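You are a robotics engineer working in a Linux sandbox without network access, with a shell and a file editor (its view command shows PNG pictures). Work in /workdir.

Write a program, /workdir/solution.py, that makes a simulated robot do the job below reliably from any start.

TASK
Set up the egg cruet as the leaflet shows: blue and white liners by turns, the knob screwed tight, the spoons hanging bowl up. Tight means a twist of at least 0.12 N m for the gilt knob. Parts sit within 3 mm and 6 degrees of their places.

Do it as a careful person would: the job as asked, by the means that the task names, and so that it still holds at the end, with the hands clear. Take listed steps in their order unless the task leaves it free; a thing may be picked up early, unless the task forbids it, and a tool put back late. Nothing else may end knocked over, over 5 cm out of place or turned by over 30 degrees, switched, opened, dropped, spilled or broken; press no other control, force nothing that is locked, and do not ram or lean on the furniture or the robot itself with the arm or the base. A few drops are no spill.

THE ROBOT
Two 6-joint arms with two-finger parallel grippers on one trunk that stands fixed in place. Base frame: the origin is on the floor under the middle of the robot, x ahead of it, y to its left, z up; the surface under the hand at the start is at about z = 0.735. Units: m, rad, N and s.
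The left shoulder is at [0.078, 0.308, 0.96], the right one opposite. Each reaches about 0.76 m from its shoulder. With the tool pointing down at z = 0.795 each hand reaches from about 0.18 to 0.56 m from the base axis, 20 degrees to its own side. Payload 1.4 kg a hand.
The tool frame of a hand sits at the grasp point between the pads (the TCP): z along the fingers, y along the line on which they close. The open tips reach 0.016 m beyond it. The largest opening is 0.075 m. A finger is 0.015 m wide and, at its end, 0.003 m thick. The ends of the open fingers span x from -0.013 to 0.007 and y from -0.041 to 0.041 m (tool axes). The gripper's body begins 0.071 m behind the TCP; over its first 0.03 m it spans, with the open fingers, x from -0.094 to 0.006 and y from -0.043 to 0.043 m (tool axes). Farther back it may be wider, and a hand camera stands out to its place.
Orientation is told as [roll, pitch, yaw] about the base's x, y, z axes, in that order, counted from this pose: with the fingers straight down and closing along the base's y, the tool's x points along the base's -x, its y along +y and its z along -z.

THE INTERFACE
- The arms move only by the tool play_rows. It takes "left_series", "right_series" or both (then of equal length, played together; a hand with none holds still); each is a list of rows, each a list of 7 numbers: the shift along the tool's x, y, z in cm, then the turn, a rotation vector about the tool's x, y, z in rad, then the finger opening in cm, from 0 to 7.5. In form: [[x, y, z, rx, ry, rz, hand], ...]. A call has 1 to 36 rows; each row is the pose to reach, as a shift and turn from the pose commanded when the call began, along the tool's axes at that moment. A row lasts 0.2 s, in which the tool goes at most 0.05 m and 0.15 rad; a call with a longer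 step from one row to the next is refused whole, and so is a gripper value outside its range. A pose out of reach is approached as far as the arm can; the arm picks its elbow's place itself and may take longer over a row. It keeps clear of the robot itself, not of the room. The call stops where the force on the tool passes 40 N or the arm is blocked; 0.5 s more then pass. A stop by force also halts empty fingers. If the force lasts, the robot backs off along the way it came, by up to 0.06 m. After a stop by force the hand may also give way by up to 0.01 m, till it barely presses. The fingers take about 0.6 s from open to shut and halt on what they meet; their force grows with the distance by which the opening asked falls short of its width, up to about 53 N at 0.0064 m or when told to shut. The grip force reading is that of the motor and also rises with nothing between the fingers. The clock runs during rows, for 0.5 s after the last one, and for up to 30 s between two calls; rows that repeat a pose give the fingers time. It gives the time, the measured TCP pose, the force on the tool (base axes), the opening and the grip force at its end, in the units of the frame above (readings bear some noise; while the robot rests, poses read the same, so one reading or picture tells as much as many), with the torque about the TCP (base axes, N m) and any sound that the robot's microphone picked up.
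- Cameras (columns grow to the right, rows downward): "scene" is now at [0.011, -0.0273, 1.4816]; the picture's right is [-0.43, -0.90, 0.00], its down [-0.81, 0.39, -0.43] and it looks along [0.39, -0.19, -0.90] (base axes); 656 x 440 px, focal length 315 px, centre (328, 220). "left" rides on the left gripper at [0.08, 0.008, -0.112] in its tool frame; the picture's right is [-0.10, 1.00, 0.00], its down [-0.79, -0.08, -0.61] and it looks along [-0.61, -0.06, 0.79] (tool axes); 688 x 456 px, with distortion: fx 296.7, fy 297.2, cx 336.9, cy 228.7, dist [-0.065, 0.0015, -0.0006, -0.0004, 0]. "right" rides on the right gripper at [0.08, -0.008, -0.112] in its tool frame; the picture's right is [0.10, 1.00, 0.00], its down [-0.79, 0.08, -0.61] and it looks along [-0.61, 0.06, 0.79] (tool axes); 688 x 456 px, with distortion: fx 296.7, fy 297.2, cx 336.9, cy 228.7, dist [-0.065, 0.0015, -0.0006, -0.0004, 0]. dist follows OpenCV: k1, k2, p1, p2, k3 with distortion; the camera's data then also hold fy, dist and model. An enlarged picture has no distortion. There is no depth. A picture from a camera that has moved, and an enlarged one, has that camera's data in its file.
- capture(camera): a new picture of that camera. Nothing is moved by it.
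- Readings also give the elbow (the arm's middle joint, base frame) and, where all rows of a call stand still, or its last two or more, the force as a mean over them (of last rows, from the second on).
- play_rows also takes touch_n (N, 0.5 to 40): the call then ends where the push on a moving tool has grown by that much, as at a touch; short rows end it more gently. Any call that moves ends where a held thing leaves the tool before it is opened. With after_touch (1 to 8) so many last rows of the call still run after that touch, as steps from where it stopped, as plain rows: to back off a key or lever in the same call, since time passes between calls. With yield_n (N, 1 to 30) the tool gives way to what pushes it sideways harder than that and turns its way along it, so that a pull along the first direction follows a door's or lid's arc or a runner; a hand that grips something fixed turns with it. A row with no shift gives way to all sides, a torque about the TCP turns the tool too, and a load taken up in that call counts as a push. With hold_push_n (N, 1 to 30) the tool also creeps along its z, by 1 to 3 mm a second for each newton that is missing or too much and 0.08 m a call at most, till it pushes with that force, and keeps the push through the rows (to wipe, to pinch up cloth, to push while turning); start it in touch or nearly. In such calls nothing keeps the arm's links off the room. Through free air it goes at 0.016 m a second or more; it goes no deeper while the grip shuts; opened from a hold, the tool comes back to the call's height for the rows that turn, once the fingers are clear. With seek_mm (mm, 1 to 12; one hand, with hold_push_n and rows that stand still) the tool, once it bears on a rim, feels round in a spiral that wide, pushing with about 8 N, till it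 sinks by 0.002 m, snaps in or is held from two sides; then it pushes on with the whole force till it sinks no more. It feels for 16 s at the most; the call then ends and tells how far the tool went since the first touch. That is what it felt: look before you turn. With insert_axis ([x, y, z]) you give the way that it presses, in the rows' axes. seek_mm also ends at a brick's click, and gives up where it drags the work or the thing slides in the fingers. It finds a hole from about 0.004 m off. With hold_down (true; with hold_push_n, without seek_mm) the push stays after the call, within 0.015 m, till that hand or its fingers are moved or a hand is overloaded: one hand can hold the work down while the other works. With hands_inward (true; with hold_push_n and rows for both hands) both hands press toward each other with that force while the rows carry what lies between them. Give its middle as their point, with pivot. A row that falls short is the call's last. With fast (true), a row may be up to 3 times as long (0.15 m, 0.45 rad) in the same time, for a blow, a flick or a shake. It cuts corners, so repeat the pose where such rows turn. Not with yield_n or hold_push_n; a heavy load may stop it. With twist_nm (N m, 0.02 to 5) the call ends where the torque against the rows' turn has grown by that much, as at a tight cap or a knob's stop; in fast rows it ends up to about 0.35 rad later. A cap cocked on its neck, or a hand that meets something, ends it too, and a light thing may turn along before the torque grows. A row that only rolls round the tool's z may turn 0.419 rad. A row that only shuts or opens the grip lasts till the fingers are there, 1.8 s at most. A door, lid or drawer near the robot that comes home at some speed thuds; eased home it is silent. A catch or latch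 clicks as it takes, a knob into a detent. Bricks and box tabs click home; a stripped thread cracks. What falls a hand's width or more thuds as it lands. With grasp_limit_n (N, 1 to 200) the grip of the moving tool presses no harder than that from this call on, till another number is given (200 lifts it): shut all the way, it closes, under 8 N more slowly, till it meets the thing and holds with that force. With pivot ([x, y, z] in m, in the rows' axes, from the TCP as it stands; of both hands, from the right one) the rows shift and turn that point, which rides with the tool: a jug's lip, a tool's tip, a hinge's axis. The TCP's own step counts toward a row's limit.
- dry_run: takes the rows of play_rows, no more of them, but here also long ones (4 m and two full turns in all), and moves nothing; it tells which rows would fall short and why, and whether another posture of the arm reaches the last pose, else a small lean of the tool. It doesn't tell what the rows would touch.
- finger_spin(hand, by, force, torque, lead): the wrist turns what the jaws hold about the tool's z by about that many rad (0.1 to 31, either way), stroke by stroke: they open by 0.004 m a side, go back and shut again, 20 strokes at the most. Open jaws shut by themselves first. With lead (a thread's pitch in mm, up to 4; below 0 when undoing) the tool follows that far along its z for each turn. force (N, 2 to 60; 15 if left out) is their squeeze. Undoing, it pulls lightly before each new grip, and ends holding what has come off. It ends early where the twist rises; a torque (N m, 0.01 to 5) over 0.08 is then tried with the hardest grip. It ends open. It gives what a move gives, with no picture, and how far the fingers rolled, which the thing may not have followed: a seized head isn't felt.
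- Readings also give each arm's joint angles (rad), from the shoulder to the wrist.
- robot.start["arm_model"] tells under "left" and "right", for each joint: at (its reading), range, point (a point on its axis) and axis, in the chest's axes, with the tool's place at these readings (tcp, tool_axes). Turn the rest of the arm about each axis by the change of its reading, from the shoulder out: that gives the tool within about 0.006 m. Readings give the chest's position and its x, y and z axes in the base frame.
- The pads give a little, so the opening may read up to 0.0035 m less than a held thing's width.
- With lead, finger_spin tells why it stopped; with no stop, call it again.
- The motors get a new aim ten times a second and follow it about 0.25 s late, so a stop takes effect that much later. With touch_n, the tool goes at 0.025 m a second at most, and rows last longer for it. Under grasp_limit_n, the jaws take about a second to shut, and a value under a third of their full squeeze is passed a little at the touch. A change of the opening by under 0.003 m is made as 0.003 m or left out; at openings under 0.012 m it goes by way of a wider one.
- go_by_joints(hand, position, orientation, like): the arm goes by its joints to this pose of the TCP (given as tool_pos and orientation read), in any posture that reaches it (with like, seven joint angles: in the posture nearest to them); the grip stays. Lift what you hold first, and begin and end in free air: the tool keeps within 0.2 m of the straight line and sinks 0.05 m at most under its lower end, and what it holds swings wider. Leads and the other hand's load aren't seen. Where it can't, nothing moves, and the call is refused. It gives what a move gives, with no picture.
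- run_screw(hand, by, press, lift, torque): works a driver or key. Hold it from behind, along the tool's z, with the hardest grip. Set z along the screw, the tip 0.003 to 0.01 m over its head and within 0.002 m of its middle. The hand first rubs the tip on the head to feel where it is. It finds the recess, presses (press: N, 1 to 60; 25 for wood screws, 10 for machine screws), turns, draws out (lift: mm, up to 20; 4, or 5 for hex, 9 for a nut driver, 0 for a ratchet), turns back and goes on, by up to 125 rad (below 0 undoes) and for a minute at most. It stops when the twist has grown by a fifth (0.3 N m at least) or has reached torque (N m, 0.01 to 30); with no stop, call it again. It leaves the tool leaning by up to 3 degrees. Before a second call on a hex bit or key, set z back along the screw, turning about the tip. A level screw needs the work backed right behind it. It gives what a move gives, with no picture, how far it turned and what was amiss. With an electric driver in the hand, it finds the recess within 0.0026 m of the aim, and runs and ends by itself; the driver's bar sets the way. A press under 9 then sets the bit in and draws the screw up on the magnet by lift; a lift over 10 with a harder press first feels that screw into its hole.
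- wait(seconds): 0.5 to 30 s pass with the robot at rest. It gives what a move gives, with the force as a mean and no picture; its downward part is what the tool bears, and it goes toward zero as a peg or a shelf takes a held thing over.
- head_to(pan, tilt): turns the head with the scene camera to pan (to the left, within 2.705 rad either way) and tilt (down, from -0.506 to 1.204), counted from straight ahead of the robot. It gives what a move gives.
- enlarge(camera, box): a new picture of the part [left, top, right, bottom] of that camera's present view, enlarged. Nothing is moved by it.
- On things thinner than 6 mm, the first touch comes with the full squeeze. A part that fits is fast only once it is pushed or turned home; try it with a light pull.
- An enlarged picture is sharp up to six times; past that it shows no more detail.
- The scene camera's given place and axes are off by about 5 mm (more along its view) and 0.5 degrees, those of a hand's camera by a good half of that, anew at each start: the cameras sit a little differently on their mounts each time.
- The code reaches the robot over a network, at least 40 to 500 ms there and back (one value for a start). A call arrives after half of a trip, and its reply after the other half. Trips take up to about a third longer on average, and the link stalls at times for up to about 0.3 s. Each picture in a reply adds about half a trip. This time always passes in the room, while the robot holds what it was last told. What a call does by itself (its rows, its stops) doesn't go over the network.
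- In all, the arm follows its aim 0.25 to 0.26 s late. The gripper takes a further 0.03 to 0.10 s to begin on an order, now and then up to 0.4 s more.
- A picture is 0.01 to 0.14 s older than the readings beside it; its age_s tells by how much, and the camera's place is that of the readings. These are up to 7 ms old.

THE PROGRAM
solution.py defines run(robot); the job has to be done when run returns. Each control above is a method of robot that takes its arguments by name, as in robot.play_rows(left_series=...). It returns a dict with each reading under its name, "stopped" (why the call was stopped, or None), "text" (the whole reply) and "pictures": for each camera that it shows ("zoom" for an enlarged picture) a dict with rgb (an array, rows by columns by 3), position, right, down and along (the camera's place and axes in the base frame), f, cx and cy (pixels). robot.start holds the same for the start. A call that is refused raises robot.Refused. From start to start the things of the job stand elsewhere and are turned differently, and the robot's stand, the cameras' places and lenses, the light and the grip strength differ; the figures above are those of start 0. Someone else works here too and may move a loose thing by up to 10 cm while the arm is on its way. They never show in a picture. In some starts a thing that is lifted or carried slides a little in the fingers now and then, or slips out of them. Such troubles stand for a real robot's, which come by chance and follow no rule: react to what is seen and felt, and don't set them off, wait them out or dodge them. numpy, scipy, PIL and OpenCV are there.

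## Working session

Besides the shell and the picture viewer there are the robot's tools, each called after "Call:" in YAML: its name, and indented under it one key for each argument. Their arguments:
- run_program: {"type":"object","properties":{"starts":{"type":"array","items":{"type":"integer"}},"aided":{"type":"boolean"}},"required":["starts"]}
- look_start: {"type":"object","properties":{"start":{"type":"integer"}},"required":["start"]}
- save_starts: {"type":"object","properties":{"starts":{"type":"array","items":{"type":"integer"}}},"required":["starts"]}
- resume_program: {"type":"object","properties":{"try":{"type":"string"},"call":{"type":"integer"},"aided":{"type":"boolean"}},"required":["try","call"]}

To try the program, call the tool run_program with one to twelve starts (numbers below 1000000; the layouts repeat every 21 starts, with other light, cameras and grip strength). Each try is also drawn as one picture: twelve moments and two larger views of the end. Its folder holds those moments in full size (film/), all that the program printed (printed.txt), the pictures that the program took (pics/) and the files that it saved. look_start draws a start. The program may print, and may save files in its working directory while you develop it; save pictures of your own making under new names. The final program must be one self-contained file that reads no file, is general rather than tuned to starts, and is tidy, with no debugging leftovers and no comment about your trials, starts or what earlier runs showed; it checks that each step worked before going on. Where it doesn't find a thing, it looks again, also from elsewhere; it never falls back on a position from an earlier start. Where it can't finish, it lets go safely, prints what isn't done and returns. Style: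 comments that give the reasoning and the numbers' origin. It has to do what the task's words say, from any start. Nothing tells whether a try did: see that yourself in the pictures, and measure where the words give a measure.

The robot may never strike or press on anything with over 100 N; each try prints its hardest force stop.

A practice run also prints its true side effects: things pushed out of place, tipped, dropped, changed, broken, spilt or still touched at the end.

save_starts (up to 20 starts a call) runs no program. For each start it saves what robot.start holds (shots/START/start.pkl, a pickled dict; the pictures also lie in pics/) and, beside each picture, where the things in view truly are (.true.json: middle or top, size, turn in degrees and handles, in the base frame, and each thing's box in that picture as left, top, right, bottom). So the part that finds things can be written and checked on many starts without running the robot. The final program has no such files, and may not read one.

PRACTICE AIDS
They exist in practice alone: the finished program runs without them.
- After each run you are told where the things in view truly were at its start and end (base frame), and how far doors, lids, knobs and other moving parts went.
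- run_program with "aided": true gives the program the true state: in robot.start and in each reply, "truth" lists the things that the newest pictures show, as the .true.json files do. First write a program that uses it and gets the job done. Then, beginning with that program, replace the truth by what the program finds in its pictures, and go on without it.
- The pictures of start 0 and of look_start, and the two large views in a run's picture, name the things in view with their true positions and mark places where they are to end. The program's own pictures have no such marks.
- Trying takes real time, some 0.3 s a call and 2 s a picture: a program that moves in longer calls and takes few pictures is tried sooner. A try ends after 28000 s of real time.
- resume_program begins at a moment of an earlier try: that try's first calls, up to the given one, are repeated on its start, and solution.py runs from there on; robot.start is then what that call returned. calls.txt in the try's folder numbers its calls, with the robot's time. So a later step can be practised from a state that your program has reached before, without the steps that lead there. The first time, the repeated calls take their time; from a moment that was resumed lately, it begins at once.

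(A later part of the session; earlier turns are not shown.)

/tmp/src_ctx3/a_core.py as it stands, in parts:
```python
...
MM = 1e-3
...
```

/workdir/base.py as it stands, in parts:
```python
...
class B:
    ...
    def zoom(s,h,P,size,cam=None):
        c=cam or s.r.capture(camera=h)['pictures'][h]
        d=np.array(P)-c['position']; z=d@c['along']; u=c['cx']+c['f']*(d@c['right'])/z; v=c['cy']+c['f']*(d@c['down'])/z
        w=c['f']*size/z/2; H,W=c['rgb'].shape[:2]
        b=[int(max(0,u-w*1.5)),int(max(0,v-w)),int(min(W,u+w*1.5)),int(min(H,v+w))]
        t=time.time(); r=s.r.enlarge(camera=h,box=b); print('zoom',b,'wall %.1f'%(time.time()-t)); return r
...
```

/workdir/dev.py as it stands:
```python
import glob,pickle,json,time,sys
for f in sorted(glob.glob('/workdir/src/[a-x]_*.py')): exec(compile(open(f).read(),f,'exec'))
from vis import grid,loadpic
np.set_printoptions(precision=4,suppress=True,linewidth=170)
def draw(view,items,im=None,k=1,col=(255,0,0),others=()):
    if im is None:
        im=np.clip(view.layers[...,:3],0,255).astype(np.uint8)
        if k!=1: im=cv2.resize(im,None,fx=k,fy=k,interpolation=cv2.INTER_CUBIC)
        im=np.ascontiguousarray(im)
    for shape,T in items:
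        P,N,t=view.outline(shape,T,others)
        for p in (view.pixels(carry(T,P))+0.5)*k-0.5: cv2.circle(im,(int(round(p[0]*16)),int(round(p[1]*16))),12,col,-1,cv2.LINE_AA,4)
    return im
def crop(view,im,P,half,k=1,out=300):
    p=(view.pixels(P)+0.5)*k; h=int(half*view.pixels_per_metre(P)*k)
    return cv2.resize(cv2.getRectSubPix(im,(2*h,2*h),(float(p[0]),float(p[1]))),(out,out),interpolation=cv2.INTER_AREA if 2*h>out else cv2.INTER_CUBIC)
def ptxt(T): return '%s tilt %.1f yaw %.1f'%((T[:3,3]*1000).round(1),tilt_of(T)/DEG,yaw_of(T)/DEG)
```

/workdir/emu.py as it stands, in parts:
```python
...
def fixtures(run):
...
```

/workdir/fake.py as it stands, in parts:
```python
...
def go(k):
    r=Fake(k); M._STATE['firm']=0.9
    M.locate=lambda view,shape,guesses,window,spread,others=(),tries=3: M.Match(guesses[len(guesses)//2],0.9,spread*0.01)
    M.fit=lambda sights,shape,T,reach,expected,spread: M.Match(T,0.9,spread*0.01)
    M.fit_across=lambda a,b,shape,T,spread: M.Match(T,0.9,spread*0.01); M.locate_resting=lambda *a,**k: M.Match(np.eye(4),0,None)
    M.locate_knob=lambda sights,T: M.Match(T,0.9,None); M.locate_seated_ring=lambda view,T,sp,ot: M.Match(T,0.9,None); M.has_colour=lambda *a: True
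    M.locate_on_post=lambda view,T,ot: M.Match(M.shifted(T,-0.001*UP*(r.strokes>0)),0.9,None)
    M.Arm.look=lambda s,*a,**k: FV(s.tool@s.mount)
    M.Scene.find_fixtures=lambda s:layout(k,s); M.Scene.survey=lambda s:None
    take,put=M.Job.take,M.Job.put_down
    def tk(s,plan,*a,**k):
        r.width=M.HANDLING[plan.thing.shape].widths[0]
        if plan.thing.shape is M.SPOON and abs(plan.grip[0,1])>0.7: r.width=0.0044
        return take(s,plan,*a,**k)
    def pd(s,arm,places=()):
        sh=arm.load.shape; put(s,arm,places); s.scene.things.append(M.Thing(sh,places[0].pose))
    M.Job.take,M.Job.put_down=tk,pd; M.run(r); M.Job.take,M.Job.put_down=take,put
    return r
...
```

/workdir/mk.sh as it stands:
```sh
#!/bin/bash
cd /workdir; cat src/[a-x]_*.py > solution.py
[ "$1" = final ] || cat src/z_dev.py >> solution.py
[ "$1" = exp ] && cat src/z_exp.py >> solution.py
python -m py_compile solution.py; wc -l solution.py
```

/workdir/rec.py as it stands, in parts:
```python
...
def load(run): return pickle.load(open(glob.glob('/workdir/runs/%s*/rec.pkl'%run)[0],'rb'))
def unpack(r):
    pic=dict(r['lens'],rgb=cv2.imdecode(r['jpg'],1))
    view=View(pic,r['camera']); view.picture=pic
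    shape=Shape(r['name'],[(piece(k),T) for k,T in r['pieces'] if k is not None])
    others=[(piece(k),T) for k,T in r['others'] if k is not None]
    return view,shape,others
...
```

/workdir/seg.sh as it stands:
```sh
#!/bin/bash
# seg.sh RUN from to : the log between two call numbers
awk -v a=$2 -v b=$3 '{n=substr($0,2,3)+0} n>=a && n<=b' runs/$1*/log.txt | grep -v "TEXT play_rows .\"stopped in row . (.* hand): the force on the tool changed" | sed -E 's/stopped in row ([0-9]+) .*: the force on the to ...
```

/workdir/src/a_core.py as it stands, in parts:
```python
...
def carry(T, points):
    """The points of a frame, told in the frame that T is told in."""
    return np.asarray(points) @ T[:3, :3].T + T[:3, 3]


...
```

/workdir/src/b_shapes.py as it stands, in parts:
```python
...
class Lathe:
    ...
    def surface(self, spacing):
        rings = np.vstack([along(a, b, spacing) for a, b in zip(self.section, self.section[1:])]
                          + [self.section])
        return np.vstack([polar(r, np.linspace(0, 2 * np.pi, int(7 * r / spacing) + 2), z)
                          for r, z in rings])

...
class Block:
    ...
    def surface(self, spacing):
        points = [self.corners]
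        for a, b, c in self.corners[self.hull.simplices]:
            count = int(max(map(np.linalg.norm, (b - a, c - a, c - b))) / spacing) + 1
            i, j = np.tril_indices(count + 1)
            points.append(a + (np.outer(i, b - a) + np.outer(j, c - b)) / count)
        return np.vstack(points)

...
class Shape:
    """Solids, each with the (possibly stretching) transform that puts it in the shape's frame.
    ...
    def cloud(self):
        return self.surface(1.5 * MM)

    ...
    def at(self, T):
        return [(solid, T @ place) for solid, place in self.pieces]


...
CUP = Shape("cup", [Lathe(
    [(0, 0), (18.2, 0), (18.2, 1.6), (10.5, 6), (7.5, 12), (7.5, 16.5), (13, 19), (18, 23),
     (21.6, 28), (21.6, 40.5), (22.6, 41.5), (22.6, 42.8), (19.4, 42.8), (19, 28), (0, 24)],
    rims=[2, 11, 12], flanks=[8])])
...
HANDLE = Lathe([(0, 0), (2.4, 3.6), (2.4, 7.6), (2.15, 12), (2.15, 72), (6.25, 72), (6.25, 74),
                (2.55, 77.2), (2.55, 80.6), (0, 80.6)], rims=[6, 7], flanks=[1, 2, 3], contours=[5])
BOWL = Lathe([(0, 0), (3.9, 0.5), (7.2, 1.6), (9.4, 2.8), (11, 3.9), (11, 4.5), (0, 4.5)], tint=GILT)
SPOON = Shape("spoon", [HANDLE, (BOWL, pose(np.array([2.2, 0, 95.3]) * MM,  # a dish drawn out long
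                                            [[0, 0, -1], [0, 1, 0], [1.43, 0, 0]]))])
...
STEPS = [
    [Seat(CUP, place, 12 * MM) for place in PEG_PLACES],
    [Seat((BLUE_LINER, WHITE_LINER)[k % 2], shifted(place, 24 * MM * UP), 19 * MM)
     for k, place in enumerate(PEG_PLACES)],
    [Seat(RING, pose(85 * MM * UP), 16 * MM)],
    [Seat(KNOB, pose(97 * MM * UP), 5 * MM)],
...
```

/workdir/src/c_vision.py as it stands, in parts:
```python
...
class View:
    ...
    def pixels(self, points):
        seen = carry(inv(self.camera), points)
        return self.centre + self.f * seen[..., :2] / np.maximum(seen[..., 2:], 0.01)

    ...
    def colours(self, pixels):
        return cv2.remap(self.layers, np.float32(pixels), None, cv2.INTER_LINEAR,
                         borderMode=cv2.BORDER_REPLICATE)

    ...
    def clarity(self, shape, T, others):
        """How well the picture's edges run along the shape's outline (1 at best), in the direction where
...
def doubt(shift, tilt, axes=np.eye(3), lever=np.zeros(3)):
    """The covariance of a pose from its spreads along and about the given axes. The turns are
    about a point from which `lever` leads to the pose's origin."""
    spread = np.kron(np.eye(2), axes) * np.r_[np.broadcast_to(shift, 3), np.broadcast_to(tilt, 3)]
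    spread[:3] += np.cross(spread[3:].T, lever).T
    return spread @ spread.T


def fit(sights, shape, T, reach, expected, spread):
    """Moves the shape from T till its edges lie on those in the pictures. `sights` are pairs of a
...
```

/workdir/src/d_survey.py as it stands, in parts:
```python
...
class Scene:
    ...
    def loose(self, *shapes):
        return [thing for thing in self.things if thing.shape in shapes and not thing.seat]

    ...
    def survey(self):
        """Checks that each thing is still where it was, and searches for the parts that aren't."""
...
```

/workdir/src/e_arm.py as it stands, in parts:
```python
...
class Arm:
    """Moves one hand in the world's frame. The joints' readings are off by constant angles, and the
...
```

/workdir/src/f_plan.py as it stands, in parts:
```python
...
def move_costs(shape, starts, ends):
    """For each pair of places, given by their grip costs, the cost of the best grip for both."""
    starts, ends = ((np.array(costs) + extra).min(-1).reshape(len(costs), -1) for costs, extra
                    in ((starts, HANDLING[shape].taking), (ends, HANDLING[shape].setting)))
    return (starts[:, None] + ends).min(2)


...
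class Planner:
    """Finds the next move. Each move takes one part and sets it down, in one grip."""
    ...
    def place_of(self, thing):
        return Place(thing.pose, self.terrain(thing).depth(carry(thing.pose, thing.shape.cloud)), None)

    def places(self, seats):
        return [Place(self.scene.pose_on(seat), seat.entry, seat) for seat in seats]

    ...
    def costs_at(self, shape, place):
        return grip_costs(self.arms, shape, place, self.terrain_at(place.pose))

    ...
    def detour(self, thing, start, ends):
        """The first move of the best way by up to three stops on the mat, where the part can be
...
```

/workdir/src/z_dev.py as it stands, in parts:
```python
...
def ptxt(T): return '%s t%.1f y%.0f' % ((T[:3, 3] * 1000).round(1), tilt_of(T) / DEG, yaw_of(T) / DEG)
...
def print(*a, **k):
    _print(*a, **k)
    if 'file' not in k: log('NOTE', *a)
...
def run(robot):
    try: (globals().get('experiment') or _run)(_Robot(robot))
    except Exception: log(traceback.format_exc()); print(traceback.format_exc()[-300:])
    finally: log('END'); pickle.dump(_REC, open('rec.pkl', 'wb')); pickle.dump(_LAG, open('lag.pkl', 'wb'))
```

```bash
cd /workdir; cat > t36.py <<'E'
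from emu import *
from types import SimpleNamespace as NS
def arms_of(S): 
    st=pickle.load(open(f'shots/{S}/start.pkl','rb')); r=NS(start=st); return [Arm(r,s) for s in ('left','right')]
if __name__=='__main__':
    sc=fixtures('025_start1'); sc.survey(); P=Planner(sc,arms_of(1)); ends=[P.costs_at(CUP,g) for g in P.places(STEPS[0])]
    for t in sc.loose(CUP):
        st=P.costs_at(CUP,P.place_of(t)); c=move_costs(CUP,[st],ends)[0]; print(ptxt(t.pose),c.round(1),st.min(), P.detour(t,st,ends).cost if c.min()>4 else '')
    for t in sc.loose(SPOON): print(ptxt(t.pose))
E
python t36.py; ./seg.sh 023_start12 0 0 >/dev/null 2>&1; grep -n "slipped" runs/*/log.txt | cut -c1-200; grep -c "not where it was" runs/02[0-5]*/log.txt | grep -v ":0"
```

```text
[ 327.  -185.2  735.3] tilt 0.1 yaw -0.0 [0.2 0.2 0.1 0.1 0.1 0.1] 0.011309038939131318 
[ 284.5 -260.8  734.5] tilt 14.3 yaw 180.0 [0.5 0.4 0.2 0.2 0.2 0.3] 0.05584090213467907 
[511.  266.  736.7] tilt 0.5 yaw -0.0 [0.4 0.3 0.3 0.4 0.4 0.4] 0.20501276518750988 
[361.2 269.6 736. ] tilt 0.4 yaw -0.0 [0.2 0.1 0.1 0.1 0.2 0.2] 0.011356641860128662 
[616.5 120.  734.6] tilt 0.7 yaw -0.0 [1.7 1.6 1.6 1.6 1.6 1.7] 1.4959516134901767 
[651.9 -43.9 728.4] tilt 0.3 yaw 0.0 [1.5 0.8 0.7 0.6 0.7 0.7] 0.4206353954634071 
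[562.1 109.1 734.9] tilt 0.5 yaw -0.1
[562.1 159.1 735. ] tilt 0.5 yaw -0.1
[562.2 209.1 735. ] tilt 0.5 yaw -0.1
[562.3 259.1 735.1] tilt 0.5 yaw -0.1
[562.4 309.1 735.2] tilt 0.5 yaw -0.1
[562.5 359.1 735.3] tilt 0.5 yaw -0.1
runs/023_start12/log.txt:122:[129   179] NOTE Trying again: the knob has slipped out of the fingers.
runs/023_start12/log.txt:372:[307   506] NOTE Trying again: the knob has slipped out of the fingers.
runs/022_start3/log.txt:11
runs/022_start4/log.txt:7
runs/023_start12/log.txt:1
runs/023_start14/log.txt:5
runs/023_start3/log.txt:16
runs/023_start4/log.txt:11
runs/024_start3/log.txt:1
runs/025_start0/log.txt:1
runs/025_start1/log.txt:1
runs/025_start2/log.txt:1
runs/025_start5/log.txt:2
```

```bash
cd /workdir; sed -i 's/M.locate_knob=lambda sights,T: M.Match(T,0.9,None)/M.locate_all_round=lambda sights,shape,g: M.Match(g[0],0.9,None)/' fake.py; ./mk.sh; python -m pyflakes solution.py 2>&1 | head; time python fake.py 1 2>&1 | tail -5
```

```text
2150 solution.py
python3.13: No module named pyflakes
The cruet is set up.
1 3634
real	0m37.157s
user	0m52.764s
sys	0m1.006s
```

Call:
run_program:
  starts: [1,2,6,8]

```text
start 1: the program ran to its end; ended at 1821 s after 854 calls; force stops 0; side effects: none; picture: runs/026_start1/film.png
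truly, at the start (base frame, m): silver egg cup middle [0.499, 0.264, 0.764], turned 17.0 degrees; blue china liner middle [0.455, 0.177, 0.76], turned 12.0 degrees; silver egg cup middle [0.316, -0.187, 0.764], turned 43.0 degrees; white china liner middle [0.425, 0.249, 0.76], turned -90.0 degrees; silver egg cup middle [0.603, 0.118, 0.764], turned -69.0 degrees; blue china liner middle [0.357, 0.391, 0.76], turned 97.0 degrees; silver egg cup middle [0.641, -0.045, 0.756], turned 52.0 degrees; white china liner middle [0.425, -0.173, 0.76], turned -90.0 degrees; silver egg cup middle [0.349, 0.267, 0.764], turned -25.0 degrees; blue china liner middle [0.379, -0.266, 0.76], turned 120.0 degrees; silver egg cup middle [0.269, -0.264, 0.76], turned 1.0 degrees; white china liner middle [0.463, -0.311, 0.76], turned -6.0 degrees; spoon ring middle [0.535, -0.213, 0.752], turned -90.0 degrees; egg spoon middle [0.549, 0.107, 0.798], turned -90.0 degrees; egg spoon middle [0.549, 0.157, 0.798], turned -90.0 degrees; egg spoon middle [0.549, 0.207, 0.798], turned -90.0 degrees
truly, at the end (base frame, m): silver egg cup middle [0.354, 0.036, 0.78], turned -14.0 degrees; blue china liner middle [0.49, 0.036, 0.8], turned -3.0 degrees; silver egg cup middle [0.421, -0.08, 0.78], turned 72.0 degrees; white china liner middle [0.421, 0.076, 0.8], turned -120.0 degrees; silver egg cup middle [0.489, 0.036, 0.78], turned -70.0 degrees; blue china liner middle [0.354, 0.036, 0.8], turned 67.0 degrees; silver egg cup middle [0.489, -0.042, 0.78], turned 112.0 degrees; white china liner middle [0.353, -0.042, 0.8], turned 0.0 degrees; silver egg cup middle [0.421, 0.075, 0.78], turned 34.0 degrees; blue china liner middle [0.421, -0.081, 0.8], turned -152.0 degrees; silver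 egg cup middle [0.352, -0.041, 0.78], turned 136.0 degrees; white china liner middle [0.489, -0.042, 0.8], turned -6.0 degrees; spoon ring middle [0.421, -0.002, 0.852], turned -31.0 degrees; egg spoon middle [0.382, -0.003, 0.832], turned -91.0 degrees; egg spoon middle [0.401, -0.037, 0.832], turned -33.0 degrees; egg spoon middle [0.441, -0.038, 0.832], turned -63.0 degrees
Trying again: the spoon does not sit as it should.
The cruet is set up.

start 2: the program ran to its end; ended at 1742 s after 838 calls; force stops 0; side effects: none; picture: runs/026_start2/film.png
truly, at the start (base frame, m): silver egg cup middle [0.335, 0.017, 0.764], turned -90.0 degrees; blue china liner middle [0.491, 0.006, 0.76], turned 106.0 degrees; silver egg cup middle [0.644, -0.242, 0.756], turned -23.0 degrees; white china liner middle [0.498, 0.109, 0.76], turned 8.0 degrees; silver egg cup middle [0.356, 0.134, 0.764], turned 100.0 degrees; blue china liner middle [0.384, 0.23, 0.76], turned 19.0 degrees; silver egg cup middle [0.333, -0.325, 0.764], turned 83.0 degrees; white china liner middle [0.396, -0.323, 0.76], turned -91.0 degrees; silver egg cup middle [0.408, -0.003, 0.764], turned -58.0 degrees; blue china liner middle [0.404, -0.387, 0.76], turned 21.0 degrees; silver egg cup middle [0.335, -0.487, 0.764], turned -90.0 degrees; white china liner middle [0.425, -0.487, 0.76], turned -90.0 degrees; spoon ring middle [0.535, -0.363, 0.752], turned -90.0 degrees; egg spoon middle [0.549, -0.043, 0.798], turned -90.0 degrees; egg spoon middle [0.549, 0.007, 0.798], turned -90.0 degrees; egg spoon middle [0.549, 0.057, 0.798], turned -90.0 degrees
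truly, at the end (base frame, m): silver egg cup middle [0.419, -0.076, 0.78], turned -136.0 degrees; blue china liner middle [0.487, -0.115, 0.8], turned 106.0 degrees; silver egg cup middle [0.352, -0.193, 0.78], turned 6.0 degrees; white china liner middle [0.42, -0.077, 0.8], turned -52.0 degrees; silver egg cup middle [0.352, -0.114, 0.78], turned 71.0 degrees; blue china liner middle [0.353, -0.115, 0.8], turned 4.0 degrees; white china liner middle [0.487, -0.193, 0.8], turned -45.0 degrees; silver egg cup middle [0.487, -0.115, 0.78], turned -177.0 degrees; blue china liner middle [0.42, -0.233, 0.8], turned 81.0 degrees; silver egg cup middle [0.42, -0.232, 0.78], turned -105.0 degrees; white china liner middle [0.351, -0.193, 0.8], turned -46.0 degrees; spoon ring middle [0.42, -0.153, 0.852], turned -27.0 degrees; egg spoon middle [0.461, -0.151, 0.832], turned -177.0 degrees; egg spoon middle [0.441, -0.188, 0.832], turned -83.0 degrees; egg spoon middle [0.439, -0.118, 0.832], turned 157.0 degrees; egg spoon middle [0.399, -0.121, 0.832], turned -76.0 degrees
Trying again: the cup is not where it was.
The cruet is set up.

start 6: the program ran to its end; ended at 4503 s after 1874 calls; force stops 0; side effects: none; picture: runs/026_start6/film.png
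truly, at the start (base frame, m): silver egg cup middle [0.437, 0.245, 0.764], turned 168.0 degrees; blue china liner middle [0.385, 0.139, 0.76], turned 169.0 degrees; silver egg cup middle [0.45, -0.239, 0.764], turned 127.0 degrees; white china liner middle [0.35, 0.218, 0.76], turned -91.0 degrees; silver egg cup middle [0.285, 0.199, 0.764], turned -90.0 degrees; blue china liner middle [0.446, 0.319, 0.76], turned -44.0 degrees; silver egg cup middle [0.257, -0.312, 0.764], turned 135.0 degrees; white china liner middle [0.353, -0.203, 0.76], turned 135.0 degrees; silver egg cup middle [0.3, 0.306, 0.764], turned -33.0 degrees; blue china liner middle [0.375, -0.305, 0.76], turned -90.0 degrees; silver egg cup middle [0.258, -0.385, 0.764], turned 79.0 degrees; white china liner middle [0.375, -0.387, 0.76], turned -90.0 degrees; spoon ring middle [0.553, -0.355, 0.752], turned 159.0 degrees; egg spoon middle [0.499, 0.057, 0.798], turned -90.0 degrees; egg spoon middle [0.499, 0.107, 0.798], turned -90.0 degrees; egg spoon middle [0.499, 0.157, 0.798], turned -90.0 degrees
truly, at the end (base frame, m): silver egg cup middle [0.437, -0.014, 0.78], turned -178.0 degrees; blue china liner middle [0.302, -0.014, 0.8], turned 152.0 degrees; silver egg cup middle [0.438, -0.091, 0.78], turned 82.0 degrees; white china liner middle [0.371, 0.026, 0.8], turned -135.0 degrees; silver egg cup middle [0.303, -0.014, 0.78], turned 105.0 degrees; blue china liner middle [0.437, -0.014, 0.8], turned -14.0 degrees; silver egg cup middle [0.371, -0.13, 0.78], turned 75.0 degrees; white china liner middle [0.438, -0.09, 0.8], turned -148.0 degrees; silver egg cup middle [0.371, 0.025, 0.78], turned 12.0 degrees; blue china liner middle [0.371, -0.13, 0.8], turned -44.0 degrees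; silver egg cup middle [0.303, -0.091, 0.78], turned -161.0 degrees; white china liner middle [0.303, -0.091, 0.8], turned -60.0 degrees; spoon ring middle [0.371, -0.052, 0.852], turned -149.0 degrees; egg spoon middle [0.391, -0.086, 0.832], turned -74.0 degrees; egg spoon middle [0.351, -0.087, 0.832], turned -31.0 degrees; egg spoon middle [0.331, -0.053, 0.832], turned -89.0 degrees
Trying again: the cup has slipped out of the fingers.
Trying again: the spoon does not sit as it should.
Trying again: no spoon is to be seen.
Trying again: the spoon is not where it seemed to be.
Trying again: no spoon is to be seen.
Trying again: the spoon is not where it seemed to be.
Trying again: no spoon is to be seen.
Trying again: the spoon is not where it seemed to be.
Trying again: no spoon is to be seen.
Trying again: the spoon is not where it seemed to be.
Trying again: no spoon is to be seen.
Trying again: the spoon is not where it seemed to be.
Trying again: no spoon is to be seen.
Trying again: no spoon is to be seen.
Trying again: the spoon is not where it seemed to be.
Trying again: no spoon is to be seen.
Trying again: the spoon is not where it seemed to be.
Trying again: no spoon is to be seen.
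Not finished: it does not get any further.
Not in place: 1 x spoon

start 8: the program ran to its end; ended at 1942 s after 940 calls; force stops 0; side effects: none; picture: runs/026_start8/film.png
truly, at the start (base frame, m): silver egg cup middle [0.312, 0.132, 0.764], turned 90.0 degrees; blue china liner middle [0.378, 0.136, 0.76], turned -22.0 degrees; silver egg cup middle [0.547, -0.147, 0.764], turned -65.0 degrees; white china liner middle [0.435, 0.214, 0.76], turned -168.0 degrees; silver egg cup middle [0.298, 0.212, 0.764], turned 53.0 degrees; blue china liner middle [0.364, 0.317, 0.76], turned 25.0 degrees; silver egg cup middle [0.256, -0.31, 0.764], turned 71.0 degrees; white china liner middle [0.364, -0.228, 0.76], turned -6.0 degrees; silver egg cup middle [0.284, 0.336, 0.764], turned 117.0 degrees; blue china liner middle [0.34, -0.292, 0.76], turned 60.0 degrees; silver egg cup middle [0.348, -0.373, 0.764], turned 151.0 degrees; white china liner middle [0.442, -0.364, 0.76], turned -84.0 degrees; spoon ring middle [0.485, -0.263, 0.752], turned -90.0 degrees; egg spoon middle [0.499, 0.057, 0.798], turned -90.0 degrees; egg spoon middle [0.499, 0.107, 0.798], turned -90.0 degrees; egg spoon middle [0.499, 0.157, 0.798], turned -90.0 degrees
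truly, at the end (base frame, m): silver egg cup middle [0.303, -0.014, 0.78], turned -47.0 degrees; blue china liner middle [0.439, -0.015, 0.8], turned -7.0 degrees; silver egg cup middle [0.438, -0.015, 0.78], turned -65.0 degrees; white china liner middle [0.372, 0.024, 0.8], turned 133.0 degrees; silver egg cup middle [0.303, -0.092, 0.78], turned -81.0 degrees; blue china liner middle [0.304, -0.013, 0.8], turned -75.0 degrees; silver egg cup middle [0.37, -0.131, 0.78], turned 12.0 degrees; white china liner middle [0.303, -0.091, 0.8], turned 8.0 degrees; silver egg cup middle [0.371, 0.024, 0.78], turned 146.0 degrees; blue china liner middle [0.37, -0.131, 0.8], turned -2.0 degrees; silver egg cup middle [0.438, -0.092, 0.78], turned -164.0 degrees; white china liner middle [0.438, -0.093, 0.8], turned -114.0 degrees; spoon ring middle [0.371, -0.054, 0.852], turned -32.0 degrees; egg spoon middle [0.39, -0.089, 0.832], turned 24.0 degrees; egg spoon middle [0.35, -0.089, 0.832], turned -37.0 degrees; egg spoon middle [0.332, -0.052, 0.832], turned -95.0 degrees
Trying again: the blue liner is not where it was.
Trying again: the knob does not go onto its seat.
The cruet is set up.
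```

```bash
cd /workdir; python brief.py 026_start6 | cut -c1-260 | head -48
```

```text
== 026_start6

   43 SURVEY missing {} new knob[ 440.4 -356.1  751.5] t85.2 y17
81 cup l c0.13 p0 L0.7 !play_rows ['stopped in row 6 (left hand): the held thing left the tool; the commanded pose is now the measured one'] |Trying again: the cup has slipped out of the fingers.
   95 SURVEY missing {} new cup[286.  201.5 742.8] t0.1 y-0
95 cup l c0.13 p0 L1.1 L3.6 ok [-0.7 -0.4 0.1] [ -0.1 0.2 -165.1] firm 0.66 play 0.0
117 cup r c0.19 p15 L0.1 L0.8 ok [0.5 0.2 0.3] [ -0.1 -0.1 120.1] firm 0.68 play 0.0
139 cup r c0.09 p0 L-0.4 L3.1 ok [ 0.8 -0.3 0.6] [ -0.4 -0. -60. ] firm 0.72 play 0.0
159 cup l c0.09 p0 L-0.4 L2.5 ok [ 0.5 0.2 -0.3] [ 0.2 0.3 44.9] firm 0.70 play 0.0
181 cup l c0.33 p25 L0.1 L1.9 ok [ 0.3 1.7 -0.1] [-0.3 -0.3 12.2] firm 0.70 play 0.0
201 cup r c0.11 p0 L0.8 L2.5 ok [0.5 0. 0.3] [ -0.3 -0.4 -45. ] firm 0.69 play 0.0
225 white liner l c0.10 p10 L0.4 L1.9 ok [ 0.3 0.5 -0.3] [ 0.2 -0.3 -44.9] firm 0.78 play 0.0
247 blue liner l c0.12 p15 L0.6 L1.2 ok [-0.5 -0.6 -0.3] [ 0.1 0. -15. ] firm 0.87 play 0.0
267 blue liner r c0.11 p5 L0.9 L0.8 ok [ 0.7 -0. -0.6] [-0.3 0.2 45. ] firm 0.89 play 0.0
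287 white liner r c0.12 p10 L0.1 L1.7 ok [0.1 0.2 0.7] [ 0.1 0.6 30. ] firm 0.78 play 0.0
307 blue liner l c0.35 p30 L-0.2 L2.0 ok [-0.4 -0.4 -0.4] [ 0.2 -0.8 29.8] firm 0.83 play 0.0
328 white liner r c0.13 p0 L-1.3 L2.6 ok [0.6 0.9 0.7] [ 0.2 1.2 74.9] firm 0.88 play 0.0
353 ring r c0.08 p10 L-0.6 L2.8 ok [ 0.1 -0.6 -0.4] [ 0. -0.5 60. ] firm 0.79 play -0.3
379 inspect l c0 p0 |inspected knob [ 433.3 -357.   761.8] t93.0 y-165
390 knob r c1.33 p65 L-3.1 L7.4 |missed L8.4 |missed L7.9 |missed L2.5 ok [-0.2 0.1 0. ] [-0.2 -0.2 60. ] firm 0.74 play -0.3 L-0.1 !play_rows ['stopped in row 5 (right hand): the torque grew by the amount asked; the commanded pose is now the measured one'] L0
637 spoon l c0.85 p20 t-90 L1.1 L1.2 L1.9 ok [-0.2 -0.2 0.2] [-0.4 -0.9 -2.4] firm 0.69 play 0.3
676 spoon l c0.78 p15 t90 L-0.4 L-0.4 L1.4 ok [ 0.4 -0.1 -0. ] [-0. 0. 0.4] firm 0.72 play 0.6
714 spoon l c1.00 p15 t90 L2.0 !dry_run ['left hand would fall short: row 19, 20, 21, 22 (row 19: the arm would meet the other arm; short by 0.01 m and 0.0 rad; another posture  !dry_run ['left hand would fall short: row 20 (row 20: the arm would meet the othe
752 spoon r c1.57 p30 t75 L0.4 L0.8 L3.1 |Trying again: the spoon does not sit as it should.
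   801 SURVEY missing {'spoon': 1} new 
801 look l c0 p0 |looked round, missing {'spoon': 1} loose 
   880 SURVEY missing {'spoon': 1} new 
880 spoon l c1.06 p30 t75 L0.5 L0.3 L1.9 ok [-0.8 1.5 0.1] [-0.6 0.1 5.1] firm 0.77 play 1.2
   930 SURVEY missing {'spoon': 1} new 
930 spoon l c0.53 p15 t-90 L0.6 L0.2 L3.3 ok [ 0.3 1.8 -0.1] [ 0.1 -1. -3.2] firm 0.68 play 3.6
   976 SURVEY missing {'spoon': 1} new 
 |Trying again: no spoon is to be seen.
976 look l c0 p0 |looked round, missing {} loose spoon[ 556.6 -172.   749.4] t88.7 y91
   1024 SURVEY missing {} new spoon[ 556.6 -172.   749.4] t88.7 y91
1024 inspect l c0 p0 |Trying again: the spoon is not where it seemed to be.
   1046 SURVEY missing {'spoon': 1} new 
1046 look l c0 p0 |looked round, missing {'spoon': 1} loose 
   1103 SURVEY missing {'spoon': 1} new 
 |Trying again: no spoon is to be seen.
1103 look l c0 p0 |looked round, missing {} loose spoon[558.2   4.6 748.2] t93.2 y73
   1146 SURVEY missing {} new spoon[558.2   4.6 748.2] t93.2 y73
1146 inspect l c0 p0 |Trying again: the spoon is not where it seemed to be.
   1167 SURVEY missing {'spoon': 1} new 
1167 look l c0 p0 |looked round, missing {'spoon': 1} loose 
   1226 SURVEY missing {'spoon': 1} new 
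 |Trying again: no spoon is to be seen.
1226 look l c0 p0 |looked round, missing {} loose spoon[ 555.7 -171.3  749. ] t89.5 y17
   1246 SURVEY missing {} new spoon[ 555.7 -171.3  749. ] t89.5 y17
```

```bash
cd /workdir; for s in 1 2 8; do python brief.py 026_start$s | grep -v -E "^[0-9]+ (cup|blue liner|white liner) . c\S+ p[0-9]+ L\S+ L\S+ ok" | cut -c1-230; done
```

```text
== 026_start1

   55 SURVEY missing {} new cup[ 284.8 -261.1  733.1] t14.0 y-180; knob[ 569.  -318.8  770.1] t161.0 y-43
354 ring r c0.13 p10 L1.2 L0.2 ok [ 0. -0.3 -1.1] [ 0.3 0.2 60. ] firm 0.77 play 0.4
380 inspect l c0 p0 |inspected knob [ 578.1 -329.1  752.1] t89.5 y135
391 knob r c2.79 p80 RELAY L0.8 |put down L8.4
   411 SURVEY missing {} new knob[ 378.7 -201.7  741.6] t82.4 y133
411 inspect l c0 p0 |inspected knob [ 372.8 -200.6  747.7] t75.9 y134
422 knob r c0.39 p45 L0.1 L6.9 |missed L1.1 ok [-0.2 0.1 -0.4] [-0.3 -0.1 45. ] firm 0.71 play 0.4 L0.9 L-1.6 L-0.2 L-0.4 L-0.7 L-0.6 L-0.0 L0.8 !play_rows ['stopped in row 21 (right hand): the torque grew by the amount asked; the
601 spoon l c1.87 p25 t-75 L-0.4 L-1.2 L1.1 ok [ 0. -0.1 -0.1] [ 0.4 1. -105. ] firm 0.74 play 0.4
638 spoon l c1.09 p30 t60 L0.8 L0.9 L1.3 ok [-0.6 1.4 -0.2] [-0.1 -0.9 3.5] firm 0.70 play 0.5
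677 spoon l c0.91 p25 t-75 L-1.5 L-1.1 L2.0 ok [-0.3 -1.8 -0.3] [-0.4 0.1 0.3] firm 0.63 play 1.4
716 spoon l c0.93 p20 t75 L1.3 L-2.6 L1.2 |Trying again: the spoon does not sit as it should. ok [-0.5 0.2 0.3] [ 0.3 -1.1 1.9] firm 0.70 play 1.2
757 spoon l c0.93 p25 t75 L-0.5 !dry_run ['right hand would fall short: row 15 (row 15: the arm would meet the other arm; short by 0.013 m and 3.281 rad; another posture of the a L9.3 |missed L1.6 L1.6 ok [ 0.4 1.2 -0.2] [0.4 0.1 
809 spoon l c0.91 p30 t-75 L0.9 L0.9 L1.9 ok [ 1. 1.6 -0. ] [ 0.8 -0.2 1. ] firm 0.69 play 3.1 |The cruet is set up.
  END 846 calls 1568 s
== 026_start2

   53 SURVEY missing {} new knob[ 631.4 -409.5  746. ] t83.2 y-67
134 cup r c0.04 p5 |Trying again: the cup is not where it was.
   145 SURVEY missing {} new cup[ 355.9 -400.9  740.5] t0.3 y0
369 ring r c0.07 p5 L0.6 L1.1 ok [-0.7 -0.1 -0.2] [-0.4 -0.5 60. ] firm 0.58 play -0.6
394 inspect l c0 p0 |inspected knob [ 638.8 -413.5  739.7] t76.3 y-76
405 knob r c3.45 p110 RELAY L-1.3 |put down L4.2
   422 SURVEY missing {} new knob[ 421.2 -371.6  749. ] t82.6 y-95
422 inspect l c0 p0 |inspected knob [ 417.3 -369.1  757.7] t91.6 y99
433 knob r c0.57 p55 L0.4 L6.2 |missed L1.3 ok [-0.2 0.1 0.4] [-0.2 -0.3 30. ] firm 0.79 play -0.6 L-0.2 L1.7 L-0.5 L0.7 L0.5 L-0.4 L0.7 L0.3 L-0.7 L-0.7 L-0.6 L1.2 L-0.0 L-0.3 L-0.5 !play_rows ['stopped in row 14 (right hand): th
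594 spoon r c1.89 p30 t75 L-0.4 L-0.0 L2.2 ok [-1.5 0. -0. ] [-0.4 0.7 99.1] firm 0.76 play -0.2
632 spoon l c1.51 p45 t-75 L-3.3 L-1.6 L2.2 ok [-0.5 -2. -0.3] [ -0.3 -0.1 -15.9] firm 0.77 play 3.4
671 spoon r c2.21 p45 t90 L2.2 !dry_run ['left hand would fall short: row 12, 13, 14, 15 (row 12: the arm would meet the other arm; short by 0.009 m and 0.017 rad; another postu !dry_run ['left hand would fall short: row 15 (row 1
711 spoon l c1.21 p40 t-75 L-1.1 L2.8 L1.9 ok [ 1.2 -1.6 -0.1] [-0.1 -0.3 -0.5] firm 0.86 play 4.1
751 spoon l c1.58 p35 t-75 L-0.5 L-1.6 L2.0 ok [ 0.2 0.5 -0.1] [ 0. -0.4 73. ] firm 0.71 play 4.3
791 spoon r c1.78 p35 t60 L-2.2 L-0.3 L0.4 ok [-0.2 -1.7 0.5] [-0.1 0.9 4.4] firm 0.73 play 0.6 |The cruet is set up.
  END 829 calls 1497 s
== 026_start8

   41 SURVEY missing {} new knob[ 571.1 -258.6  749.2] t88.7 y19
233 blue liner l c0.09 p10 |Trying again: the blue liner is not where it was.
   243 SURVEY missing {} new blue liner[275.9 308.2 739.3] t0.2 y-0
354 ring r c0.06 p0 L1.3 L2.7 ok [ 0.4 -0.4 -1.2] [ 0.1 0.6 60. ] firm 0.65 play -1.2
380 inspect l c0 p0 |inspected knob [ 570.3 -256.2  750.7] t91.3 y-159
391 knob r c3.03 p90 RELAY L-1.1 |put down L6.1
   410 SURVEY missing {} new knob[ 361.2 -274.2  753.3] t86.7 y-44
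410 inspect l c0 p0 |inspected knob [ 357.9 -272.   761.2] t90.8 y152
421 knob r c0.54 p55 L-0.8 L8.2 |missed L7.4 |missed L8.3 |missed L6.4 |missed |Trying again: the knob does not go onto its seat. L7.7 |missed L7.8 |missed L8.5 |missed L2.0 ok [-0.3 0.1 -0.1] [-0.1 -0.4 45. ] firm 0.70 play -1.2 
696 spoon l c1.11 p30 t75 L-0.1 L1.7 L1.6 ok [-0.4 -0.1 -0.1] [-0.5 0.1 6.3] firm 0.80 play -2.7
736 spoon l c0.81 p20 t-90 L-0.3 L0.6 L1.2 ok [1. 0. 0.1] [-0.1 -1.1 -4.2] firm 0.79 play -2.3
776 spoon l c1.06 p25 t60 L1.0 L2.5 L1.4 ok [0.6 1.5 0.1] [ 1. -0.1 6.5] firm 0.79 play -2.5
815 spoon l c0.78 p20 t75 L-1.7 L0.2 L1.6 ok [-0.6 -1.7 0.3] [-1.4 0.5 7.5] firm 0.76 play -3.9
855 spoon l c0.82 p25 t-90 L1.0 L2.7 L1.1 ok [-0.6 -2. -0. ] [ 0.9 -0.9 -1.4] firm 0.77 play -2.0
893 spoon r c1.53 p40 t0 L-0.9 L0.2 L2.3 ok [ 0.5 -2.5 -0.5] [ 0.5 -0.9 -9.5] firm 0.71 play -5.8 |The cruet is set up.
  END 932 calls 1726 s
```

```bash
cd /workdir; ./seg.sh 026_start6 752 792 | cut -c1-170
```

```text
752 stand [371.3 -49.5 758.6] t0.0 y0
752 SURVEY missing {} new 
752 TAKE spoon right cost 1.57 [501.5 60.9 742.5] t0.3 y0 turn 75 pitch 30 -> [391.8 -83.8 776.6] t0.0 y121 seat
753 travel r err [-2.1 0.9 -6.3] [-0. 1. 0.4] F [5.3, 3.9, 0.6] w 36.0 
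754 #353 rack 0.72 [ 3.4 -2. 3.3] [-0.3 -0.7 -0.1]
754 #354 spoon 0.64 [-0.5 -1.5 1.4] [-0.1 -0.1 -1.9]
755 sink r err [-0.8 0.5 5.6] [ 0.4 -0.5 0. ] F [5.9, 4.7, 1.7] w 36.0 
756 sink r err [ 0.3 -0. 0.4] [-0. -0.2 -0.2] F [-0.4, 0.6, 0.5] w 36.0 
756 LEFT 0.4
757 jaws w 4.3 f 23.2 F [1.7, -0.2, -1.0]
758 rise r err [-0.4 0.2 -2.6] [0.1 0.4 0.2] F [-2.6, -1.5, -1.2] w 4.1 
759 travel r err [-0.3 0.8 0. ] [ 0.2 0.3 -0. ] F [5.5, 1.5, 1.3] w 4.1 
760 travel l err [-0.9 0.9 -0.8] [0. 0. 0.1] F [0.5, -0.5, 0.4] w 75.1 
760 HELPER across 0.78 far 0.36
761 #355 stand 0.63 [ 1.6 1.8 -0.7] [0.6 1.1 0. ]
762 #356 ring 0.70 [ 0.4 -0.6 0.5] [-0.4 -0.4 -0. ]
762 ringyaw right 1.4
763 #357 stand 0.65 [-0.2 0.7 1.5] [-0. 0.8 -0. ]
764 #358 ring 0.74 [-0.7 -0.3 -0.8] [-0. -0.4 -0. ]
764 ringyaw left 1.8
765 #359 spoon 0.73 [-2.9 3.1 -8.4] [-1. 0.6 0.1]
765 #360 ACROSS 0.42 [ 0.9 -2.2 1.8] [0.6 0. 1.9]
765 HELD [-2. 0.9 -6.6] [-0.4 0.6 2.1] firm 0.43
765 play 1.4
766 sink r err [-1.4 -1. 1. ] [-0.1 -0.1 0.2] F [0.8, 0.8, 0.7] w 4.1 
767 #361 stand 0.61 [ 1.8 1.3 -0.9] [0.5 1.1 0.1]
768 #362 ring 0.77 [ 0.4 -0.5 0.4] [-0.3 -0.5 -0. ]
768 ringyaw right 1.3
769 #363 stand 0.63 [-0.1 0.8 1.6] [-0.1 0.8 -0.1]
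770 #364 ring 0.72 [-1.1 -0.3 -0.6] [-0. -0.4 0. ]
770 ringyaw left 1.8
771 #365 spoon 0.68 [-1. 2.6 -2.6] [-1.2 -0.1 -1.9]
771 #366 ACROSS 0.42 [ 0.3 -1. 0.1] [-0.4 -0.2 0. ]
771 HELD [ 0. 0.1 -0.1] [-0.2 0. -0.7] firm 0.65
771 play 1.3
772 sink r err [-1.3 -1.4 0.2] [ 0.5 0.4 -0.3] F [1.9, 0.6, 1.1] w 4.1 
773 sink r err [-0.2 0.2 -0.7] [-0. -0. 0.2] F [-0.6, -0.8, 0.2] w 4.1 
773 LINED [-0.2 0.2 76.3] [-0. -0. 0.2] target [ 2.9 0.8 -0.7] [0.5 1.1 0.1]
774 sink r err [-0.2 0.5 0.8] [-0.3 0.1 0.2] F [0.4, 0.2, 0.6] w 4.1 
774 LEFT 0.8
775 #367 stand 0.62 [ 0.7 2.7 -1.4] [-0.4 1. 0.7]
776 #368 ring 0.72 [ 0.7 -1.8 0.6] [ 0.6 -0.3 0. ]
776 ringyaw right 1.1
777 #369 stand 0.63 [-0.2 0.9 1.6] [-0.1 0.8 -0. ]
778 #370 ring 0.72 [-0.9 -0.3 -0.7] [-0. -0.4 -0. ]
778 ringyaw left 1.9
779 #371 spoon 0.79 [ 1.2 -1.9 -0.7] [-2.4 -1.1 -1.2]
779 #372 ACROSS 0.44 [-0.2 0.9 0.6] [ 0. -0.2 0.4]
779 HELD [0.6 0.4 0.6] [-0.6 -0.7 -0.1] firm 0.74
779 play 1.1
780 sink r err [-0.7 0.4 3.1] [ 0.3 -0.1 -0. ] F [0.1, 0.0, 2.8] w 4.1 
780 LEFT 3.1
781 jaws w 18.0 f 0.1 F [0.0, 0.1, 0.6]
782 rise r err [-0.1 0. -1.1] [0.2 0.3 0. ] F [-3.7, -2.0, -0.8] w 18.0 
783 #373 stand 0.51 [ 2.1 1.3 -0.5] [-0.5 0.7 0.5]
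784 #374 ring 0.83 [ 0.6 -1.7 0.3] [ 0.7 -0.1 -0. ]
784 ringyaw right 1.0
784 play 1.0
784 #375 spoon 0.54 [ 0.3 -0.2 -0. ] [-0.2 -0.1 -2.3]
784 NOTE Trying again: the spoon does not sit as it should.
785 jaws w 75.1 f 0.0 F [0.2, -0.2, -0.3]
786 rise l err [ 0.5 0.4 -2.3] [ 0.2 -0.1 0.1] F [1.1, 3.6, -3.7] w 75.1 
787 travel l err [-0. 0.4 -0.3] [ 0.2 0.3 -0.1] F [-0.1, 1.6, 0.5] w 75.1 
788 jaws w 32.2 f 0.1 F [-0.9, 0.3, -1.3]
789 rise r err [0. 0. 1.1] [0.1 0.3 0. ] F [-1.3, -0.5, 0.7] w 32.2 
790 travel r err [ 2.1 -0.4 0.7] [-0. 0.2 0.2] F [1.0, -2.6, 1.9] w 32.2 
```

```bash
cd /workdir; python rec.py 026_start6 375 375r; python - <<'E'
import cv2,glob,numpy as np,json
a=cv2.imread('pics/r.png')
f=[f for f in sorted(glob.glob('runs/026_start6/pics/*zoom.png')) if 795<=int(f.split('/')[-1].split('_')[0])<=805]; print(f)
g=[x for x in f if json.load(open(x[:-3]+'json'))['f']>1000][0]
b=cv2.resize(cv2.imread(g),(688,456)); c=cv2.resize(cv2.imread('runs/026_start6/film.png')[600:,:640],(688,456))
cv2.imwrite('pics/r.png',np.vstack([a,np.hstack([b,c])]))
E
```

```text
['runs/026_start6/pics/795_zoom.png', 'runs/026_start6/pics/796_zoom.png', 'runs/026_start6/pics/797_zoom.png', 'runs/026_start6/pics/801_zoom.png', 'runs/026_start6/pics/802_zoom.png', 'runs/026_start6/pics/803_zoom.png', 'runs/026_start6/pics/804_zoom.png', 'runs/026_start6/pics/805_zoom.png']
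```

View /workdir/pics/r.png

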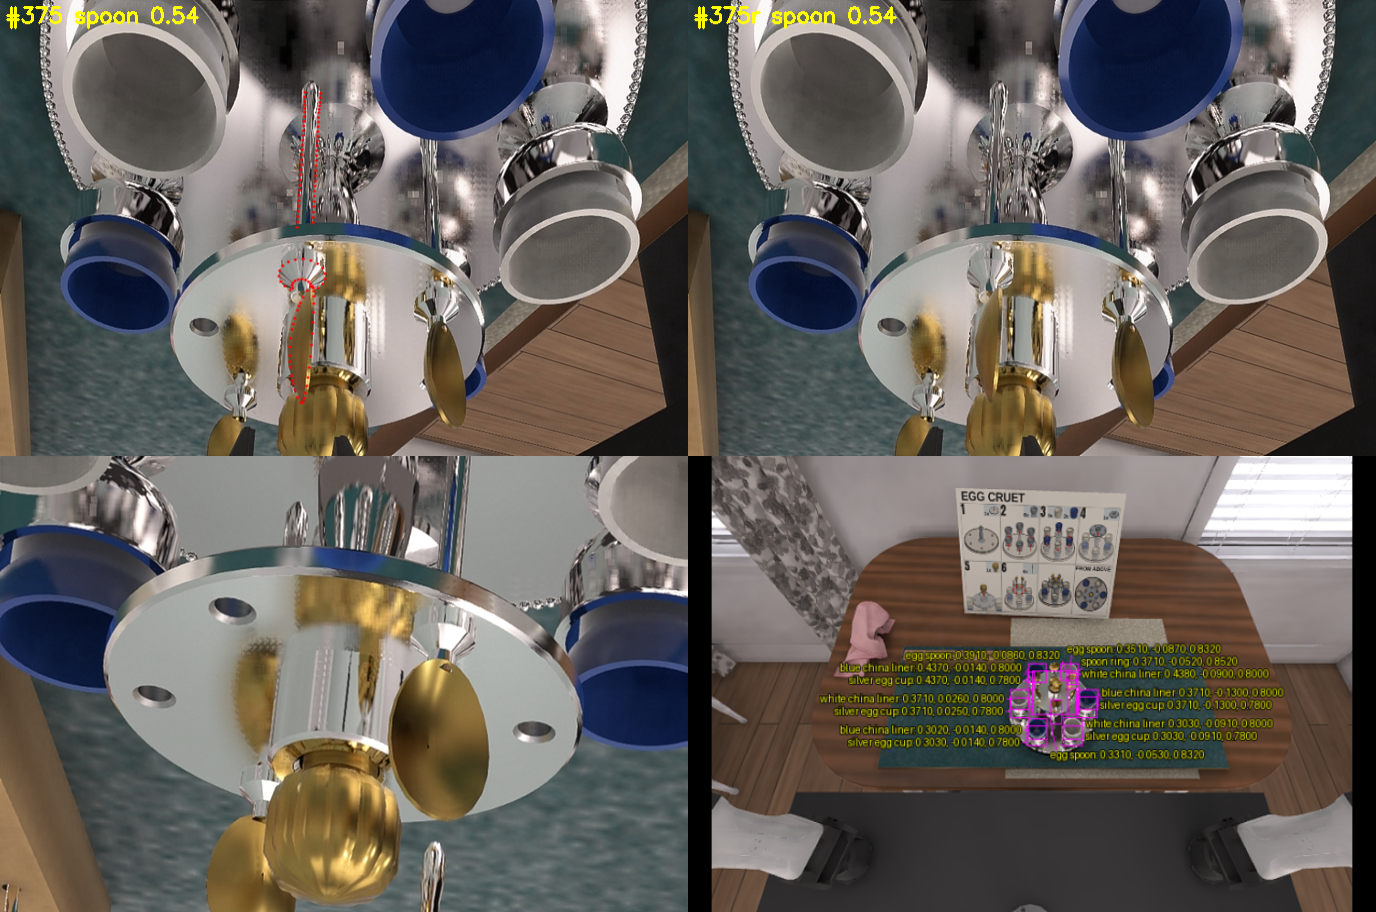

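```bash
cd /workdir; cat > t37.py <<'E'
from rec import *
import os
BP=carry(SPOON.pieces[1][1],BOWL.surface(1.5*MM))
def stats(view,T,others):
    pts=carry(T,BP); px=view.pixels(pts); ok=np.all((px>0)&(px<view.size-1),1)
    g=view.colours(px[None])[0][:,3]; old=np.percentile(view.colours(view.pixels(carry(T,SPOON.cloud[::7]))[None])[0][:,3],80)
    h=Shape('h',[HANDLE]); hs=fit([(view,others+[SPOON.at(T)[1]])],h,T,0.4*MM,T,doubt(0.01*MM,0.0001)).score
    return 'old %.2f in %.2f p50 %.2f p75 %.2f clar %.2f handle %.2f hclar %.2f'%(old,ok.mean(),np.median(g),np.percentile(g,75),view.clarity(SPOON,T,others),hs,view.clarity(h,T,others+[SPOON.at(T)[1]]))
def work(run):
    R=load(run); out=[]
    for i,r in enumerate(R):
        if r['name']=='spoon' and tuple(r.get('window',()))==(1.5*MM,1.5*MM,0):
            view,shape,others=unpack(r); out.append('%s %d %s %.2f %s'%(run[1:],i,'hand' if r['hand'] else 'HEAD',r['score'],stats(view,r['pose'],others)))
    return out
if __name__=='__main__':
    from multiprocessing import Pool
    cv2.setNumThreads(1)
    out=sum(Pool(2).map(work,[d.split('/')[-1] for d in sorted(glob.glob('runs/02[4-9]*'))]),[])
    print(len(out)); print('\n'.join(sorted([o for o in out if 'hand ' in o[:25]],key=lambda o:float(o.split()[5]))[:10])); print('\n'.join([o for o in out if 'HEAD' in o][:12]))
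E
python t37.py
```

```text
39
26_start1 389 hand 0.62 old 0.06 in 1.00 p50 0.06 p75 0.08 clar -0.12 handle 0.77 hclar -0.15
26_start6 375 hand 0.54 old 0.06 in 1.00 p50 0.07 p75 0.09 clar -0.04 handle 0.65 hclar -0.04
25_start5 367 hand 0.61 old 0.07 in 1.00 p50 0.08 p75 0.10 clar -0.03 handle 0.66 hclar -0.11
26_start1 341 hand 0.48 old 0.07 in 1.00 p50 0.07 p75 0.08 clar -0.07 handle 0.50 hclar -0.14
26_start8 370 hand 0.57 old 0.07 in 1.00 p50 0.06 p75 0.09 clar -0.01 handle 0.68 hclar -0.01
26_start8 442 hand 0.62 old 0.07 in 1.00 p50 0.07 p75 0.09 clar -0.00 handle 0.63 hclar -0.04
25_start5 271 hand 0.60 old 0.08 in 1.00 p50 0.07 p75 0.09 clar -0.09 handle 0.62 hclar -0.19
25_start5 319 hand 0.60 old 0.08 in 1.00 p50 0.07 p75 0.09 clar 0.07 handle 0.69 hclar 0.06
25_start5 343 hand 0.48 old 0.08 in 1.00 p50 0.08 p75 0.09 clar 0.08 handle 0.55 hclar 0.17
26_start1 365 hand 0.56 old 0.08 in 1.00 p50 0.07 p75 0.09 clar -0.08 handle 0.70 hclar -0.05
26_start1 391 HEAD 0.65 old 0.09 in 1.00 p50 0.06 p75 0.09 clar 0.20 handle 0.56 hclar -0.19
26_start6 377 HEAD 0.31 old 0.10 in 1.00 p50 0.07 p75 0.10 clar 0.14 handle 0.47 hclar 0.16
26_start6 503 HEAD 0.30 old 0.10 in 1.00 p50 0.07 p75 0.10 clar 0.13 handle 0.53 hclar 0.16
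```

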